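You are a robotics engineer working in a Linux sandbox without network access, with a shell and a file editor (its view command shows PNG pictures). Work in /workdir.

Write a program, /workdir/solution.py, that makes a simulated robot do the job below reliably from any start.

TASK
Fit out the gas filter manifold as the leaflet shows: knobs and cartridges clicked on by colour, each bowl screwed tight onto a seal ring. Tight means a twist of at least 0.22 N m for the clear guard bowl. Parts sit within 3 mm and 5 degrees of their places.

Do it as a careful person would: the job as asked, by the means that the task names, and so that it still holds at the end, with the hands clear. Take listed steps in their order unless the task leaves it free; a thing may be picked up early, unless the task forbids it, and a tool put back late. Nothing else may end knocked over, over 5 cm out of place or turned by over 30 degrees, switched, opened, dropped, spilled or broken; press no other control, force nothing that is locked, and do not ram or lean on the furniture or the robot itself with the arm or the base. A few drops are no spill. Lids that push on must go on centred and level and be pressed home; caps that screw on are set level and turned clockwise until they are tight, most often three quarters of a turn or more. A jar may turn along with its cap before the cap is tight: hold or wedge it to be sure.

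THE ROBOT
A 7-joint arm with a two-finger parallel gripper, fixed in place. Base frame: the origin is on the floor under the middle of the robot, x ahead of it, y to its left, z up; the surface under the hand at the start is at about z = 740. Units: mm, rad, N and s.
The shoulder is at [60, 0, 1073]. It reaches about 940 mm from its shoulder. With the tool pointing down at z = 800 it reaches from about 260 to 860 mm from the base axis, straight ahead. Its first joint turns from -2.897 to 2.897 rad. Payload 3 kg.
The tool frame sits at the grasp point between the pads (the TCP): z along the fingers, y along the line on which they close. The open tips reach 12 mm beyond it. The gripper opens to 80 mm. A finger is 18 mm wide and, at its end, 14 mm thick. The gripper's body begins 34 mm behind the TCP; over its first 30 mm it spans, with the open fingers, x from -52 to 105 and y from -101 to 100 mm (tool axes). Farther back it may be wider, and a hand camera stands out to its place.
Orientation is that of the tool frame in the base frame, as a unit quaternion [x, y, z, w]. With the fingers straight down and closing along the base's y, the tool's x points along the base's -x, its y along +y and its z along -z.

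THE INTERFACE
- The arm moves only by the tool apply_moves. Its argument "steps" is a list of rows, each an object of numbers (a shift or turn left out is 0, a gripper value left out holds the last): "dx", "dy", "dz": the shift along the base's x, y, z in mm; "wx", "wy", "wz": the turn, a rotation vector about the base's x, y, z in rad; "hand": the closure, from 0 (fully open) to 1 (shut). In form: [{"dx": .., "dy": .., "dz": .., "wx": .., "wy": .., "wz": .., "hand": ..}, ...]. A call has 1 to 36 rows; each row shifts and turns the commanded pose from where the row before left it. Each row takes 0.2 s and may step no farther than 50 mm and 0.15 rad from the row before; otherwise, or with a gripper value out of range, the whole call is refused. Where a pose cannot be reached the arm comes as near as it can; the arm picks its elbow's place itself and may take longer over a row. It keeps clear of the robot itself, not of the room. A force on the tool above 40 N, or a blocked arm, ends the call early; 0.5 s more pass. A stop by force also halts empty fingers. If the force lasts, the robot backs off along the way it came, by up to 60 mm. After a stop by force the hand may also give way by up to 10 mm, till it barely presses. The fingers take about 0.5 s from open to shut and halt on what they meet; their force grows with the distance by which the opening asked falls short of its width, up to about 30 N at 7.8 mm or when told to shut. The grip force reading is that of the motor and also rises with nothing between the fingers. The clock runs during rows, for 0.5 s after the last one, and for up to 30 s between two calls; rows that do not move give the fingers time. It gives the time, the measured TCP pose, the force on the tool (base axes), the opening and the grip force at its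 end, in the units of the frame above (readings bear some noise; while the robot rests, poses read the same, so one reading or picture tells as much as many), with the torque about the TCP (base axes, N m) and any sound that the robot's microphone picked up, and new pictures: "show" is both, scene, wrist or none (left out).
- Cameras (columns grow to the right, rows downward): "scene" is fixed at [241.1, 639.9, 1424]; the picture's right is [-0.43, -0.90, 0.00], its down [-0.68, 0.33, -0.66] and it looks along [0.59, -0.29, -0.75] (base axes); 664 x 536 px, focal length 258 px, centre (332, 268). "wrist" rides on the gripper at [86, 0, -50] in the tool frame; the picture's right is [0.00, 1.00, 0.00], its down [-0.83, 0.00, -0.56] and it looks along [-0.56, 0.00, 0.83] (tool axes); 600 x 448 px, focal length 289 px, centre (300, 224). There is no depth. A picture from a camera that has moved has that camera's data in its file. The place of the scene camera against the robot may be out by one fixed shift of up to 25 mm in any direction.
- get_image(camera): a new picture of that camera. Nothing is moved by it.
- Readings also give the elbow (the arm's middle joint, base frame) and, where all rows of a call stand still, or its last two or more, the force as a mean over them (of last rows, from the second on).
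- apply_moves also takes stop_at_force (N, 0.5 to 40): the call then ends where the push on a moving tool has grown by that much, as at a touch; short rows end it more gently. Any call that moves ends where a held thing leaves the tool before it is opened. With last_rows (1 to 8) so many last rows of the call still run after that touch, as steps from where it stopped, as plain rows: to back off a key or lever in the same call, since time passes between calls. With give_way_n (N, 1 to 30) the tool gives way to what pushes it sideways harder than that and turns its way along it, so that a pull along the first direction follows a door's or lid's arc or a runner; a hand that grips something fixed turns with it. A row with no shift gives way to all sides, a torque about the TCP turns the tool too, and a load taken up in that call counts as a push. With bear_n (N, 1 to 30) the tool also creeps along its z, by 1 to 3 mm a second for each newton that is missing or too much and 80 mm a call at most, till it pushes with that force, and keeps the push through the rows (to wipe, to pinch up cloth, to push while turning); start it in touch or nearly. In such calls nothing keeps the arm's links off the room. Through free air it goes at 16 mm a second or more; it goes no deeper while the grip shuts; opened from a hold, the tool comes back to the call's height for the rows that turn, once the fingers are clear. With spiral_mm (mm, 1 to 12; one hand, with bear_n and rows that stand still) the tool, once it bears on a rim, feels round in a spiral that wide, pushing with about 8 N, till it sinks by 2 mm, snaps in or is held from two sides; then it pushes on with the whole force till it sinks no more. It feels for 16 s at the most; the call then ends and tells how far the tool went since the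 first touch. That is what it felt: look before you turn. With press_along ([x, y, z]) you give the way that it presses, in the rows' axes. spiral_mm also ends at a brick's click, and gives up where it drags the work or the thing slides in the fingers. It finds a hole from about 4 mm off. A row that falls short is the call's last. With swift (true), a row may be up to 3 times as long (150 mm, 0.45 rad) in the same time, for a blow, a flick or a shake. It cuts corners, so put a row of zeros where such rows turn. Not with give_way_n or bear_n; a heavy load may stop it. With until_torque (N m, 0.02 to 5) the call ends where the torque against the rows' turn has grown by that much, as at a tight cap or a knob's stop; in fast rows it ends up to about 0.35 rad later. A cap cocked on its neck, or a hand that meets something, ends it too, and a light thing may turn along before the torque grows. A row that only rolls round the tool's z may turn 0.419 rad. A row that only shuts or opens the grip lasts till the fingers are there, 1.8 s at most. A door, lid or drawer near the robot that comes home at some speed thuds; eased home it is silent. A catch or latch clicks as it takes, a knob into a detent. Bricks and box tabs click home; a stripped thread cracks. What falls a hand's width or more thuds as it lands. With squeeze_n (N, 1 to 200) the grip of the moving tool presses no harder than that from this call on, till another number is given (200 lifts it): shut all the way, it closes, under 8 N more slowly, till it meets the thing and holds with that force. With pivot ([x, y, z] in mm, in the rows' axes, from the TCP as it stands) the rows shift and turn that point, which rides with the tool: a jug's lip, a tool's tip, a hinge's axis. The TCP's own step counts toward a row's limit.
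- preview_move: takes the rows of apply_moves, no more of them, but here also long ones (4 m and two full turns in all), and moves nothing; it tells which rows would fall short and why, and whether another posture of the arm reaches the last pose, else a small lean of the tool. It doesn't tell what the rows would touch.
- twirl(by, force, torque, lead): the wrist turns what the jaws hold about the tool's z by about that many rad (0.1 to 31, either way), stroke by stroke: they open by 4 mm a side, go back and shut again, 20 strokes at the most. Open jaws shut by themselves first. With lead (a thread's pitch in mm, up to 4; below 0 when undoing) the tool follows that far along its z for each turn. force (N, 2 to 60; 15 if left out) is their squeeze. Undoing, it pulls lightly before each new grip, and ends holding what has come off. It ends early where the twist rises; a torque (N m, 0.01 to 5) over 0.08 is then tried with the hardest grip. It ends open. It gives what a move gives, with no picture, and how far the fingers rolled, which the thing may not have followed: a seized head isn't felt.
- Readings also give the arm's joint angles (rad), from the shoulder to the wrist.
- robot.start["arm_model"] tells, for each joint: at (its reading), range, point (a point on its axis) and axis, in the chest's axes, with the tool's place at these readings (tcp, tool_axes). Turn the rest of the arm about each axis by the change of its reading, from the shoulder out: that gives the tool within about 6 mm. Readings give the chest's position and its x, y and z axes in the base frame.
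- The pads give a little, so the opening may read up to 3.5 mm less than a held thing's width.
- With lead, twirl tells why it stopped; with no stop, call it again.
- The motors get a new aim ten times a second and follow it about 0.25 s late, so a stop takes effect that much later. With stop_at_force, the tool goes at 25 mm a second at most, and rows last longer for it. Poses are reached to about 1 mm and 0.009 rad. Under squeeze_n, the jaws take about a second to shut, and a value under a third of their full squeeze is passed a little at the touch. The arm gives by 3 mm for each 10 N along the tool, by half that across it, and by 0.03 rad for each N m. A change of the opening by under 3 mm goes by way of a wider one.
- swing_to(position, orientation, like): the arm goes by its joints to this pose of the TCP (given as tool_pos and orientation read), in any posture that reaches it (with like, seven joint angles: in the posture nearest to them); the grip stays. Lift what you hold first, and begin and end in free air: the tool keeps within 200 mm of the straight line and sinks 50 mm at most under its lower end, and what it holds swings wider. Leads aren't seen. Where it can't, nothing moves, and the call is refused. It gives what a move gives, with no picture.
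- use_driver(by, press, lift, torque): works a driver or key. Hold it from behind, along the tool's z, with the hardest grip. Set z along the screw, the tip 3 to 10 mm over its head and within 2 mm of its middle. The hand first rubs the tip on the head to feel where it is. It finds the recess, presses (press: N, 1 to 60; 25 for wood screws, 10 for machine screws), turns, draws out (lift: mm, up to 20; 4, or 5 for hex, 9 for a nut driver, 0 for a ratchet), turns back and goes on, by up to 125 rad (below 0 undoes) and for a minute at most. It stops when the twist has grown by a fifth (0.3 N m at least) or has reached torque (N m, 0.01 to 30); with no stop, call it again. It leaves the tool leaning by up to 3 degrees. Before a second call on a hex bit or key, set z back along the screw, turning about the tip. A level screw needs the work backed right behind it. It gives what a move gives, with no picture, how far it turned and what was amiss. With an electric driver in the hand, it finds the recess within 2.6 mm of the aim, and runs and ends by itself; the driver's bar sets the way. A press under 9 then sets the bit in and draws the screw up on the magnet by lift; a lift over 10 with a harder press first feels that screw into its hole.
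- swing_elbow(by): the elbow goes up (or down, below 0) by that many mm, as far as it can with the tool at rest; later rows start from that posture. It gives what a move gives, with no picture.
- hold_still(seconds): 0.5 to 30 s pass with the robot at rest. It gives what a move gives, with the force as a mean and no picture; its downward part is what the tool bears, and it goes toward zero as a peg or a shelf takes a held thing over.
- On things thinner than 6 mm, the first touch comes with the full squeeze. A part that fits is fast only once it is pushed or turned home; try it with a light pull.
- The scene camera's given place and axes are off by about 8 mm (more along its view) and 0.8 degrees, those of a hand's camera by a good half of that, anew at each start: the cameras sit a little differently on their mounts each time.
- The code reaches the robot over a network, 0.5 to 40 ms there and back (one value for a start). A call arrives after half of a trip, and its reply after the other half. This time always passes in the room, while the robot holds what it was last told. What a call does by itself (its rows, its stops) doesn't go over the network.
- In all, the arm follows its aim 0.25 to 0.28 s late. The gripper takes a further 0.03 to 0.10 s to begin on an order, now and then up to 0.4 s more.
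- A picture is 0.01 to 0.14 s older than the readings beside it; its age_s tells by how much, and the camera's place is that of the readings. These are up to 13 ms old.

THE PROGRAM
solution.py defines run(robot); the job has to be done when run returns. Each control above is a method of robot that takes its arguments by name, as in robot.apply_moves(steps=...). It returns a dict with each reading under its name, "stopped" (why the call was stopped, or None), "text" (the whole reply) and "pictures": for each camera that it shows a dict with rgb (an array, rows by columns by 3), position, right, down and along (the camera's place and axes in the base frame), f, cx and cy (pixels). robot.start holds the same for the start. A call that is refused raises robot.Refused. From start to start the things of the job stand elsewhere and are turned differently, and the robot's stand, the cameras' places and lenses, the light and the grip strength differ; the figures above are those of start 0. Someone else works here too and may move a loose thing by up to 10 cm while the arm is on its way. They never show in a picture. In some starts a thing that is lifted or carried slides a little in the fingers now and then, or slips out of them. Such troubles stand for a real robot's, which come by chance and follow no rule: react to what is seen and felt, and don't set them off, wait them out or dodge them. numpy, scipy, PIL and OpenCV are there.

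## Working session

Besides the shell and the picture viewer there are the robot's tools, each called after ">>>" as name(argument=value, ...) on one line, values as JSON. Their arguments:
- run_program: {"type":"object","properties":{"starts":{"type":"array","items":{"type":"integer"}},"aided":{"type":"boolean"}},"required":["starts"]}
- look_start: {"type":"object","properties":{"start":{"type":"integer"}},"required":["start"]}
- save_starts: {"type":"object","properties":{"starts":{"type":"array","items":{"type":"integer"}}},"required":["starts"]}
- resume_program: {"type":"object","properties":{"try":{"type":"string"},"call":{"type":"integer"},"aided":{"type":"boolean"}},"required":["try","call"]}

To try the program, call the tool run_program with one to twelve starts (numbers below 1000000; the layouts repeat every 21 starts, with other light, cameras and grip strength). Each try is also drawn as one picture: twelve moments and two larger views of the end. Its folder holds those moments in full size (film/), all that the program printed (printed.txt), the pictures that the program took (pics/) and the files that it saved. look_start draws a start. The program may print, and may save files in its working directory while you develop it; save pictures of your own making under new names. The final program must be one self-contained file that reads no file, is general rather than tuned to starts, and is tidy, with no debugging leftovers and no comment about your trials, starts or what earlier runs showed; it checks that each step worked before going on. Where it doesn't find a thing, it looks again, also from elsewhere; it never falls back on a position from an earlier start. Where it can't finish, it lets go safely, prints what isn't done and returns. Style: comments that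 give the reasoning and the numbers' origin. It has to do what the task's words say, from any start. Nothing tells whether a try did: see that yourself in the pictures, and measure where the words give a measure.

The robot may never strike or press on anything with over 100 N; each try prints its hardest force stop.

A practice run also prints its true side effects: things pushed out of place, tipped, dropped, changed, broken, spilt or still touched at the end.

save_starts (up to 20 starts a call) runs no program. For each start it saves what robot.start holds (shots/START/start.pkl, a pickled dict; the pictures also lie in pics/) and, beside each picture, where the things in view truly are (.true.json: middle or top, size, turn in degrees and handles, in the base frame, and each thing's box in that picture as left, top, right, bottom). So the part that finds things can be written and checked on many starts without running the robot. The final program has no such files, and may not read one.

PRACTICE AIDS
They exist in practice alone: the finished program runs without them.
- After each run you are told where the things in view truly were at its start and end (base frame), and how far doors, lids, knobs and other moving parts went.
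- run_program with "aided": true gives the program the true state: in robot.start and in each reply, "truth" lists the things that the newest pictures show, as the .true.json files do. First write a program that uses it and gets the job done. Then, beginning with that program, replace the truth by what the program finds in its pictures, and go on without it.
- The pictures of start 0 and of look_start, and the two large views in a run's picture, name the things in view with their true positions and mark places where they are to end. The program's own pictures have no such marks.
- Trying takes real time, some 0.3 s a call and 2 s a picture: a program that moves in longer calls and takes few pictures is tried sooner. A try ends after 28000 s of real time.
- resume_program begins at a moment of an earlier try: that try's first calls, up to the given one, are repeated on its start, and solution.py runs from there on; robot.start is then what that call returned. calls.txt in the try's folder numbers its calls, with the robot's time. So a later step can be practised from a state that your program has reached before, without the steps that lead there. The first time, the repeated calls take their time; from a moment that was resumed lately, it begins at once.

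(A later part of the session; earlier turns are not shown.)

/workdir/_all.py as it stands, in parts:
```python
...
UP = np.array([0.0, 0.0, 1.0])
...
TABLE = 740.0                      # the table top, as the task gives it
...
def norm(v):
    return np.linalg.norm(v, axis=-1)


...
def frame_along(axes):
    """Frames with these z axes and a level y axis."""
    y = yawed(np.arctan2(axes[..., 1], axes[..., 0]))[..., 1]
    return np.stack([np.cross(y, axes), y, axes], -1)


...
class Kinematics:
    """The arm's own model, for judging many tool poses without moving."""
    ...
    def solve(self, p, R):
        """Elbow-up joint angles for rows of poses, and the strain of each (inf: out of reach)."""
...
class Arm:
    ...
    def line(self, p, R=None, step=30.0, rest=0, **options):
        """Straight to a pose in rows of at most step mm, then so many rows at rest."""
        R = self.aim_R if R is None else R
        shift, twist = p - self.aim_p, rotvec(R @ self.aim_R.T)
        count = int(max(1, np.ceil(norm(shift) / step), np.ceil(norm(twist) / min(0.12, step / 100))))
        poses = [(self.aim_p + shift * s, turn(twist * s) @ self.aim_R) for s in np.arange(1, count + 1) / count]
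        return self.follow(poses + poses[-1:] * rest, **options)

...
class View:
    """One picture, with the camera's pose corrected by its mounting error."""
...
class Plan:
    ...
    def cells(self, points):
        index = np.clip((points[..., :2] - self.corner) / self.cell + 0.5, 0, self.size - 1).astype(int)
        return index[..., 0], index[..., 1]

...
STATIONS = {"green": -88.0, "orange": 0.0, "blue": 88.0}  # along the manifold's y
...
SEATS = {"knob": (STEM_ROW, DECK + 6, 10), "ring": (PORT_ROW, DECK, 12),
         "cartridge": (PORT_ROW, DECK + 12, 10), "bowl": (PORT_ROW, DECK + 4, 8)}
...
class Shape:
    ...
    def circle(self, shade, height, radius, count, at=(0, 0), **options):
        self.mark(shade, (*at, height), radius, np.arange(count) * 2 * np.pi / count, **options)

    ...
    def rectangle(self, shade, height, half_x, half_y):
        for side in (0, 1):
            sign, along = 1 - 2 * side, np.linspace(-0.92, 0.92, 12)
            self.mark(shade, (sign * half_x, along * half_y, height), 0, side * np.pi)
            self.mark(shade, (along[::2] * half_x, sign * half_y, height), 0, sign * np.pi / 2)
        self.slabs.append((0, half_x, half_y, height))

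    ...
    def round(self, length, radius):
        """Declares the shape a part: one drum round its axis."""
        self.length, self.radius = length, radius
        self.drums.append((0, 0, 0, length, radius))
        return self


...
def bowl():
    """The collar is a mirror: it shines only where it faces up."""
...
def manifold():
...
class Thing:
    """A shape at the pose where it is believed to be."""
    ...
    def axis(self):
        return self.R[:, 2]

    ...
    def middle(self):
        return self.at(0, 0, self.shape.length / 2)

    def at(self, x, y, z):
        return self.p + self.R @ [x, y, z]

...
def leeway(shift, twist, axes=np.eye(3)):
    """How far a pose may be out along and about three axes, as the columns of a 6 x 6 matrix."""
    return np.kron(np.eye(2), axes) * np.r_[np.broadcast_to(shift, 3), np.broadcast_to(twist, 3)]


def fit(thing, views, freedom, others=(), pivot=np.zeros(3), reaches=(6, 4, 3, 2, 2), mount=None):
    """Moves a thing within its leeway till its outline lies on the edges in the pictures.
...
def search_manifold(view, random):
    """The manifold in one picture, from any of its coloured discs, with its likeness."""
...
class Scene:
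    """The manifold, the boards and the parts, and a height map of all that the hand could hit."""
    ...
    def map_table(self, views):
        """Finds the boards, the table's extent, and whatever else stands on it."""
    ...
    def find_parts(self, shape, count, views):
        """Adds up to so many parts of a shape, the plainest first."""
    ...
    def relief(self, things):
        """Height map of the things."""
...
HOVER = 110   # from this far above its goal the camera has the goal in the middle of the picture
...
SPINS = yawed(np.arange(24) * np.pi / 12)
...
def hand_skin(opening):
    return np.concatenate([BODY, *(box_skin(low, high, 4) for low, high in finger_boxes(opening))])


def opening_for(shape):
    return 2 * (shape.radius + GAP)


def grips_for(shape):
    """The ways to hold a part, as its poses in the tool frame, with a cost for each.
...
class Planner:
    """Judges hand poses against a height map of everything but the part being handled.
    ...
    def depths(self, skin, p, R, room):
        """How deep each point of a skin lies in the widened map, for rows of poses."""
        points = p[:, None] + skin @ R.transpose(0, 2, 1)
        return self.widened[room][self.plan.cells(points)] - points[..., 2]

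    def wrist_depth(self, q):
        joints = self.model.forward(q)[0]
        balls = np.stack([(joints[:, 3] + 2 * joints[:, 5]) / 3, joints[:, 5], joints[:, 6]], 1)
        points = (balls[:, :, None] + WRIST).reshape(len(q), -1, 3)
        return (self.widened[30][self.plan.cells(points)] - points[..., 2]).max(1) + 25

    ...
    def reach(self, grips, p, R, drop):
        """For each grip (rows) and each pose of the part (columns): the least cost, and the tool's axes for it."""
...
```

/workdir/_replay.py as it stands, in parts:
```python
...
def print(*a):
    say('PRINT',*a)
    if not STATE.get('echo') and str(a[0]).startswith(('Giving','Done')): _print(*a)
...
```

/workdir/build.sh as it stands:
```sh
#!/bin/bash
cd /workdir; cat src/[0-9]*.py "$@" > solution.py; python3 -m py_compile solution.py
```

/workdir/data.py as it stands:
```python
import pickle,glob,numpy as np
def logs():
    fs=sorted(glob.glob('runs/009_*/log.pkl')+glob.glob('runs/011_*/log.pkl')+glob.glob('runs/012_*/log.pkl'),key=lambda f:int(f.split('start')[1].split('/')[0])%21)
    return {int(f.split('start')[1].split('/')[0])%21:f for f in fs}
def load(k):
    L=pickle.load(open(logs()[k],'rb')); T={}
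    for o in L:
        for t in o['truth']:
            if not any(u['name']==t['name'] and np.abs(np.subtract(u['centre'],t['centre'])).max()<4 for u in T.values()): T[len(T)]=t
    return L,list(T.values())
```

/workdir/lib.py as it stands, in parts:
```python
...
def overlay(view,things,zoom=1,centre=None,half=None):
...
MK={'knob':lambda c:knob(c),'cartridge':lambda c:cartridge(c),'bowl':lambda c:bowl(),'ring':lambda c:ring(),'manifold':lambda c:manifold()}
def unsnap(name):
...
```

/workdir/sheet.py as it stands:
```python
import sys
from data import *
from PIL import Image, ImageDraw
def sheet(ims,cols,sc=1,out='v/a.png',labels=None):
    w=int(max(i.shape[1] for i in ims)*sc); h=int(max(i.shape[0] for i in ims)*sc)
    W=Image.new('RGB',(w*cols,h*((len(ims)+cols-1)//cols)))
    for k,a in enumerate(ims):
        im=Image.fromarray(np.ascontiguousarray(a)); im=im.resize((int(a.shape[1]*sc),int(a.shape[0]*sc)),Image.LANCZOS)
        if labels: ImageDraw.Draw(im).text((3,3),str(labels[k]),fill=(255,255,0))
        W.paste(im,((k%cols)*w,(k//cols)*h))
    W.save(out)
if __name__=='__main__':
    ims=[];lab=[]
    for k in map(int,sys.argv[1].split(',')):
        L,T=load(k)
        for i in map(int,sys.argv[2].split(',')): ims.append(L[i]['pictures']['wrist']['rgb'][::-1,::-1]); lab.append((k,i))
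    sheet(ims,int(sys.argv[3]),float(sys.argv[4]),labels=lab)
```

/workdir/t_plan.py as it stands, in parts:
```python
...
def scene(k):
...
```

```bash
cd /workdir && cat > t_133.py <<'EOF'
# dev: rebuilds the scene of a final-build try from its pictures
from lib import *
import json
from PIL import Image
d='runs/024_start133'
start=pickle.load(open('shots/133/start.pkl','rb'))
K=Kinematics(start)
pic=start['pictures']['wrist']; R0=Rotation.from_quat(start['orientation']).as_matrix()
eye=(np.array(pic['position'])-start['tool_pos'])@R0
C0=R0.T@np.array([pic[k] for k in('right','down','along')]).T
def view(n,mount,width=80):
    j=json.load(open(f'{d}/pics/{n:03d}_wrist.json')); j['rgb']=np.array(Image.open(f'{d}/pics/{n:03d}_wrist.png').convert('RGB'))
    C=np.array([j[k] for k in('right','down','along')]).T; R=Rotation.from_matrix(C@C0.T).as_matrix()
    class A: pass
    A.R=R; A.p=np.array(j['position'])-R@eye; A.width=width
    return View(j,A,mount)
if __name__=='__main__':
    mount=np.zeros(6); rnd=np.random.default_rng(0)
    v,found=search_manifold(view(2,mount),rnd); print(v,found.p); found.p[2]=TABLE
    S=Scene(found,rnd)
    views=[view(n,mount) for n in (6,9,13,17,20)]
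    print(fit(found,views,leeway([20,20,0],[0,0,.05]),[],reaches=(12,9,6,4,3,2,2,2),mount=mount),mount,found.p)
    views+=[view(n,mount) for n in (25,28,32,39,43,46)]
    S.map_table(views)
    last=[view(n,mount) for n in (663,666,670,673)]
    S.find_parts(bowl(),3,last)
    for q in S.parts: print(q,q.middle,q.axis,q.standing)
    pickle.dump(dict(manifold=dict(kind='manifold',colour=None,p=found.p,R=found.R,seat=None,standing=False),corner=S.plan.corner,
       boards=[dict(kind='board',drums=b.shape.drums,p=b.p,R=b.R,seat=None,standing=False) for b in S.boards],
       parts=[dict(kind=q.shape.kind,colour=q.shape.colour,p=q.p,R=q.R,seat=q.seat,standing=q.standing) for q in S.parts],failures=[],
       maps={k:getattr(S,k) for k in('table','bare','heaps','into_heap')},mount=mount),open('v/snap_133.pkl','wb'))
    P=Planner(S,K,None)
    im=cv2.applyColorMap(np.uint8(np.clip(P.heights-TABLE,0,255)),cv2.COLORMAP_TURBO); im[~S.table]//=3
    cv2.imwrite('/tmp/h.png',np.ascontiguousarray(im[::-1,::-1]))
    cv2.imwrite('/tmp/l.png',np.concatenate([np.concatenate([overlay(v,S.parts) for v in last[i:i+2]],1) for i in (0,2)])[...,::-1])
EOF
time python3 t_133.py
```

```text
0.8101666779319445 [612.24 210.67 754.41]
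[0.99 0.97 0.93 0.97 0.99] [ 2.05 -4.6  14.81  0.   -0.    0.  ] [609.78 209.98 740.  ]
bowl [821.7  361.73 762.74] [-0.5  -0.87 -0.03] False
real	0m11.288s
user	0m11.091s
sys	0m0.401s
```

View /tmp/h.png

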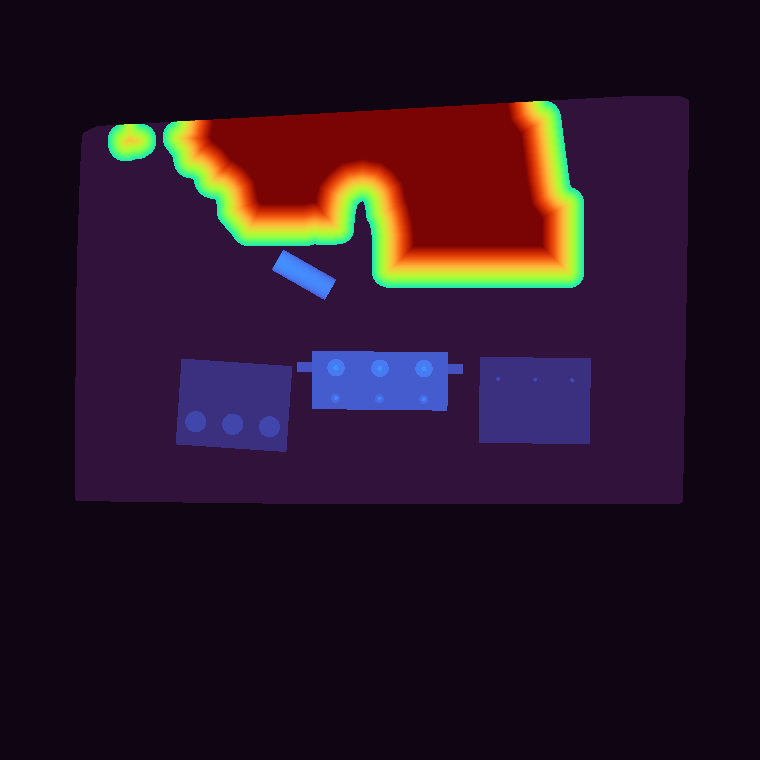

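View /tmp/l.png

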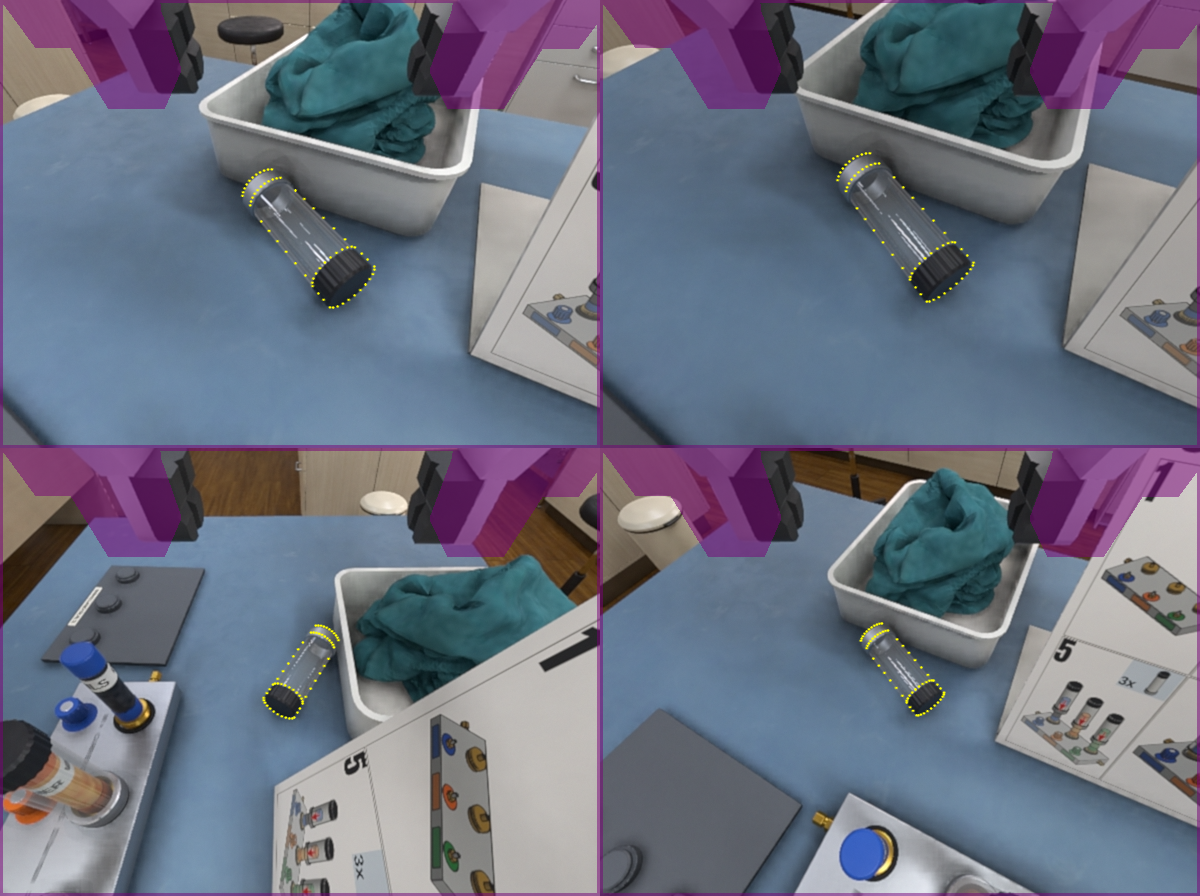

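```bash
cd /workdir && cat > t_133b.py <<'EOF'
from lib import *
S,mount=unsnap('133'); K=Kinematics(pickle.load(open('shots/133/start.pkl','rb')))
q=S.parts[0]
for kind,mk in (('knob',knob),('cartridge',cartridge)):
    for c,y in STATIONS.items():
        seat=(SEATS[kind][0],y,SEATS[kind][1]); S.parts.append(Thing(mk(c),S.manifold.at(*seat),S.manifold.R,seat))
for y in (-88,0):
    seat=(SEATS['bowl'][0],y,SEATS['bowl'][1]); S.parts.append(Thing(bowl(),S.manifold.at(*seat),S.manifold.R,seat))
P=Planner(S,K,q)
grips,costs=grips_for(q.shape); print(len(grips))
p,R=q.p[None],frame_along(q.axis)[None]
grip_p, grip_R = np.array([grip.p for grip in grips]), np.array([grip.R.T for grip in grips])
tool_R = (R[:, None] @ SPINS) @ grip_R[:, None, None]
tool_p = p[:, None] - np.einsum("gksij,gj->gksi", tool_R, grip_p)
tried = np.argwhere((tool_R[..., 2, 2] < -np.cos(1.2)) & (np.abs(tool_R[..., 2, 1]) < 0.75))
tp,tR=tool_p[tuple(tried.T)],tool_R[tuple(tried.T)]
skin=hand_skin(opening_for(q.shape))
sunk=P.depths(skin,tp,tR,2).max(1); qq,strain=K.solve(tp,tR); hover=K.solve(tp+HOVER*UP,tR)[1]; wd=P.wrist_depth(qq)
for i,(g,_,s) in enumerate(tried):
    if np.isfinite(strain[i]) and sunk[i]<15 or sunk[i]<0:
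        G=grips[g]; print(f"slant{np.degrees(np.arctan2(-G.axis[0],-G.axis[2])):5.0f} h{-(G.p@G.axis):5.0f} side{tR[i,2,1]:5.2f} lean{np.arccos(-tR[i,2,2]):.2f} sunk{sunk[i]:6.1f} strain{strain[i]:4.1f} hover{hover[i]:4.1f} wrist{wd[i]:5.0f}",np.round(qq[i],1))
EOF
python3 t_133b.py | head -90
```

```text
68
slant -105 h  107 side-0.50 lean0.57 sunk  11.0 strain 1.2 hover 0.3 wrist  -13 [ 0.6  1.4 -0.2  0.7 -0.5  1.1 -0.2]
slant -105 h  106 side-0.50 lean0.57 sunk   7.6 strain 1.1 hover 0.3 wrist  -17 [ 0.6  1.4 -0.2  0.7 -0.5  1.1 -0.2]
slant  -90 h  108 side-0.50 lean0.52 sunk   9.6 strain 0.0 hover 0.0 wrist   16 [ 0.6  1.2 -0.2  1.2 -0.5  0.6 -0.2]
slant  -90 h  108 side-0.50 lean0.52 sunk   6.2 strain 0.0 hover 0.0 wrist    7 [ 0.6  1.1 -0.2  1.2 -0.5  0.6 -0.2]
slant  -75 h  109 side-0.26 lean0.39 sunk  10.9 strain 0.1 hover 0.0 wrist   38 [ 0.4  1.1 -0.   1.3 -0.   0.4 -0.6]
slant  -75 h  110 side-0.26 lean0.39 sunk   3.2 strain 0.1 hover 0.0 wrist   34 [ 0.4  1.1 -0.   1.3 -0.   0.4 -0.6]
slant  -75 h   61 side-0.50 lean0.59 sunk  10.8 strain 0.2 hover 0.0 wrist   46 [ 0.6  1.2 -0.2  1.1 -0.3  0.3 -0.3]
slant  -75 h   62 side-0.50 lean0.59 sunk   7.5 strain 0.2 hover 0.0 wrist   42 [ 0.6  1.2 -0.2  1.1 -0.3  0.3 -0.3]
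slant   75 h   61 side 0.50 lean0.59 sunk  10.8 strain 0.8 hover 0.8 wrist   46 [ 0.6  1.2 -0.2  1.1 -0.3  0.3 -3.4]
slant   75 h   62 side 0.50 lean0.59 sunk   7.5 strain 0.8 hover 0.8 wrist   42 [ 0.6  1.2 -0.2  1.1 -0.3  0.3 -3.4]
slant   90 h  108 side 0.50 lean0.52 sunk   9.6 strain 0.3 hover 0.5 wrist   16 [ 0.6  1.2 -0.2  1.2 -0.5  0.6 -3.3]
slant   90 h  108 side 0.50 lean0.52 sunk   6.2 strain 0.3 hover 0.5 wrist    7 [ 0.6  1.1 -0.2  1.2 -0.5  0.6 -3.3]
```

```bash
cd /workdir && cat t_drops.py; for b in 020 021 022 023; do python3 t_drops.py $b 2>&1 | cut -c1-220; done | head -90; nproc
```

```text
import pickle,glob,re,sys,numpy as np
for d in sorted(sum((glob.glob(f'runs/{a}_*') for a in sys.argv[1:]),[])):
    try: N=open(d+'/notes.txt').read().splitlines(); L=pickle.load(open(d+'/log.pkl','rb'))
    except FileNotFoundError: continue
    for i,l in enumerate(N):
        if 'PICK' in l: pk=re.search(r'PICK (.*?) \[(.*?)\] slant (\S+)',l)
        if 'stop apply' in l and 'left the tool' in l:
            n=int(l[1:5]); r=L[n][2]
            h=next((re.search(r'HUNT \[(.*?)\]',x) for x in N[i:] if 'HUNT' in x),None); f=next((re.search(r'found (.*?) \[(.*?)\] (\w+) .*missing (\d)',x) for x in N[i:] if ' found' in x),None)
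            print(d[5:],n,pk[1],'from',pk[2],'sl',pk[3],'| z',round(r['tool_pos'][2]-740),'at',h and h[1].rsplit(',',1)[0],'-> ',f and (f[2]+' '+f[3] if f[4]=='0' else 'LOST'))
020_start43 106 blue knob from -76.0, -310.0, 18.0 sl -30 | z 146 at -68.0, -296.0 ->  LOST
021_start46 551 bowl from -151.0, -25.0, 21.0 sl 45 | z 50 at -125.0, 72.0 ->  -133.0, 15.0, 21.0 False
021_start53 426 bowl from 101.0, 244.0, 59.0 sl 0 | z 137 at 140.0, 113.0 ->  165.0, 140.0, 59.0 True
022_start106 291 green cartridge from 108.0, -269.0, 47.0 sl 0 | z 119 at 87.0, -131.0 ->  103.0, -143.0, 47.0 True
022_start108 245 ring from -78.0, 383.0, 20.0 sl 0 | z 56 at -74.0, 226.0 ->  -122.0, 268.0, 12.0 True
022_start108 482 bowl from 121.0, 331.0, 21.0 sl 105 | z 65 at -1.0, 231.0 ->  6.0, 236.0, 31.0 False
022_start109 172 ring from -92.0, 319.0, 20.0 sl 15 | z 67 at -69.0, 150.0 ->  -104.0, 181.0, 2.0 True
022_start113 214 ring from -82.0, 284.0, 20.0 sl 0 | z 112 at -102.0, 194.0 ->  -123.0, 151.0, 2.0 True
022_start115 310 ring from -108.0, 295.0, 20.0 sl 0 | z 67 at 0.0, 146.0 ->  -12.0, 195.0, 12.0 True
022_start115 437 ring from -114.0, 369.0, 20.0 sl 15 | z 77 at 15.0, 137.0 ->  3.0, 196.0, 11.0 False
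022_start115 713 bowl from -150.0, -184.0, 21.0 sl 45 | z 174 at -150.0, -62.0 ->  -148.0, -63.0, 59.0 True
023_start106 58 green knob from -119.0, -366.0, 18.0 sl 0 | z 81 at -114.0, -304.0 ->  -117.0, -357.0, 18.0 True
023_start106 271 blue cartridge from -30.0, -285.0, 57.0 sl 0 | z 111 at -31.0, -171.0 ->  -26.0, -183.0, 47.0 True
023_start118 221 ring from -79.0, 325.0, 20.0 sl -15 | z 120 at -135.0, 227.0 ->  -108.0, 278.0, 17.0 False
023_start118 514 orange cartridge from 56.0, -475.0, 13.0 sl 45 | z 122 at -149.0, 24.0 ->  -196.0, -37.0, 13.0 False
2
```

```bash
cd /workdir && cat > t_cover.py <<'EOF'
# dev: where on the table can a lying part be gripped?
from lib import *
from t_plan import scene
import t_plan
def fill(S,kind):
    S.parts=[]
    order=list(SEATS)
    for k in order[:order.index(kind)+1]:
        for c,y in STATIONS.items():
            if k==kind and c=='blue': continue
            seat=(SEATS[k][0],y,SEATS[k][1]); S.parts.append(Thing(MK[k](c),S.manifold.at(*seat),S.manifold.R,seat))
def samples(S,kind,n,rnd):
    base=np.maximum(S.relief([S.manifold,*S.boards]),S.heaps); out=[]
    while len(out)<n:
        shape=MK[kind]('blue'); a=rnd.uniform(0,2*np.pi); ax=np.array([np.cos(a),np.sin(a),0])
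        m=S.manifold.at(rnd.uniform(-200,230),rnd.uniform(-330,330),shape.radius)
        q=Thing(shape,m-ax*shape.length/2,frame_along(ax))
        if kind=='ring': q=Thing(shape,np.r_[m[:2],TABLE],np.eye(3)); q.standing=True
        c=S.plan.cells(q.skin(4)); h=base[c]
        if not S.table[c].all() or h.max()>TABLE+11 or h.max()-h.min()>1: continue
        q.p[2]+=h.max()-TABLE; out.append(q)
    return out
if __name__=='__main__':
    kind=sys.argv[1]; res=[]
    for k in map(int,sys.argv[2:]):
        S,K=scene(k); fill(S,kind); rnd=np.random.default_rng(k); t0=time.time(); ok=[]
        for q in samples(S,kind,40,rnd):
            P=Planner(S,K,q); grips,costs=grips_for(q.shape)
            good=np.isfinite(P.reach(grips,q.p[None],frame_along(q.axis)[None],-0.8)[0]).any(); ok.append(good)
            l=(q.middle-S.manifold.p)@S.manifold.R; res.append((k,l,q.axis@S.manifold.R,good,norm(q.middle[:2]-K.shoulder[:2])))
        print(k,kind,np.mean(ok),round(time.time()-t0),flush=True)
    pickle.dump(res,open(f'/tmp/cover_{kind}.pkl','wb'))
EOF
ls v/scene*.pkl | wc -l; (python3 t_cover.py bowl 0 2 4 7 9 12 15 18 > /tmp/c1.txt 2>&1 &  python3 t_cover.py cartridge 0 2 4 7 9 12 15 18 > /tmp/c2.txt 2>&1; wait); cat /tmp/c1.txt /tmp/c2.txt
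```

```text
21
0 bowl 0.7 12
2 bowl 0.85 13
4 bowl 0.675 12
7 bowl 0.875 14
9 bowl 0.825 17
12 bowl 0.675 14
15 bowl 0.75 14
18 bowl 0.85 16
0 cartridge 0.675 13
2 cartridge 0.85 9
4 cartridge 0.65 10
7 cartridge 0.7 10
9 cartridge 0.8 11
12 cartridge 0.7 12
15 cartridge 0.75 11
18 cartridge 0.775 12
```

```bash
cd /workdir && cat > t_cover_plot.py <<'EOF'
import pickle,numpy as np,cv2,sys
ims=[]
for kind in sys.argv[1:]:
    res=pickle.load(open(f'/tmp/cover_{kind}.pkl','rb')); im=np.full((600,800,3),255,np.uint8)
    P=lambda x,y:(int(400-y),int(300-x))
    cv2.rectangle(im,P(57,135),P(-57,-135),(0,0,0),1)
    for y in(-88,0,88): cv2.circle(im,P(25,y),20,(0,0,0),1)
    for k,l,a,good,r in res:
        col=(0,170,0) if good else (0,0,255)
        h=25 if kind in('bowl','cartridge') else 6
        cv2.line(im,P(*(l[:2]-h*a[:2])),P(*(l[:2]+h*a[:2])),col,1 if good else 2,cv2.LINE_AA)
        if not good: cv2.putText(im,f'{k}:{r:.0f}',P(*l[:2]),0,.35,(0,0,0),1,cv2.LINE_AA)
    cv2.putText(im,kind,(5,20),0,.7,(0,0,0),1); ims.append(im)
cv2.imwrite('/tmp/cover.png',np.concatenate(ims,1))
EOF
python3 t_cover_plot.py bowl cartridge
```

```text
(no output)
```

View /tmp/cover.png

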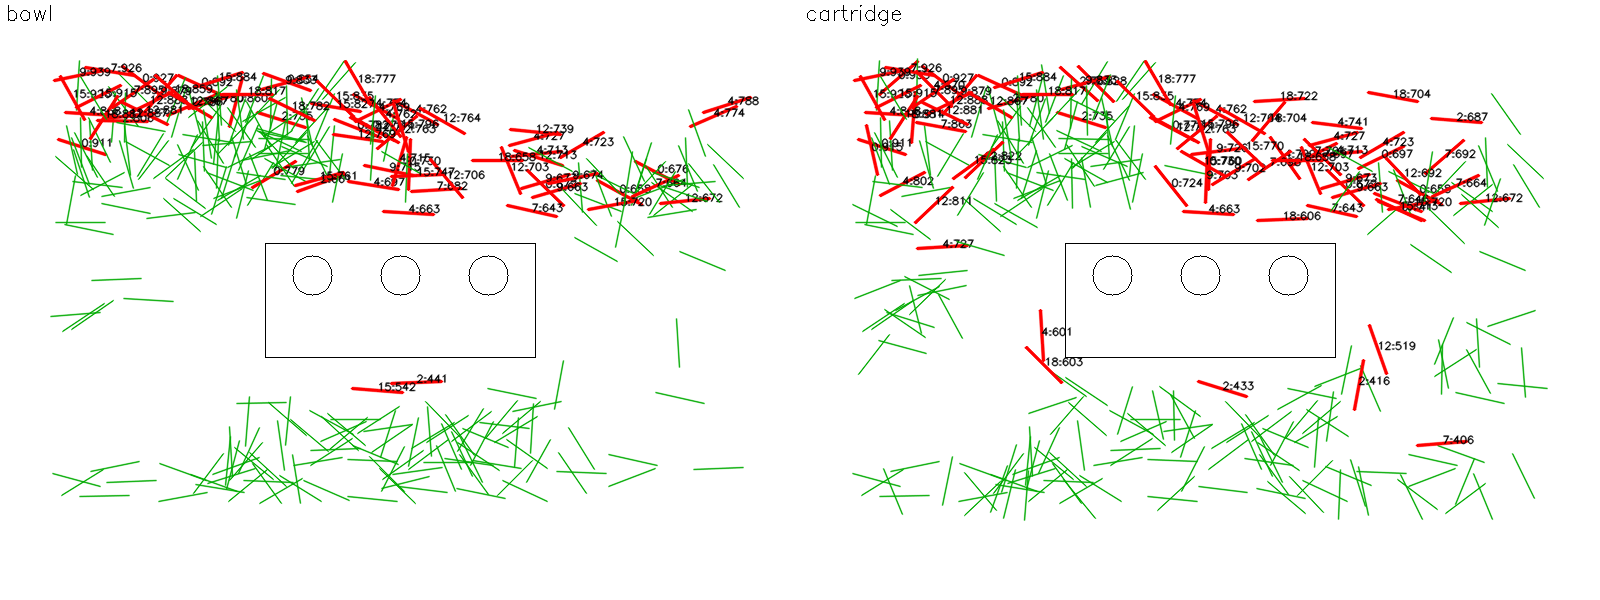

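```bash
cd /workdir
./build.sh dev_spy.py && tail -3 solution.py
```

```text
    say('END real',time.time()-t0)
    if not STATE.get('echo'):
        pickle.dump(LOG,open('log.pkl','wb')); open('notes.txt','w').write('\n'.join(NOTES)+'\n')
```

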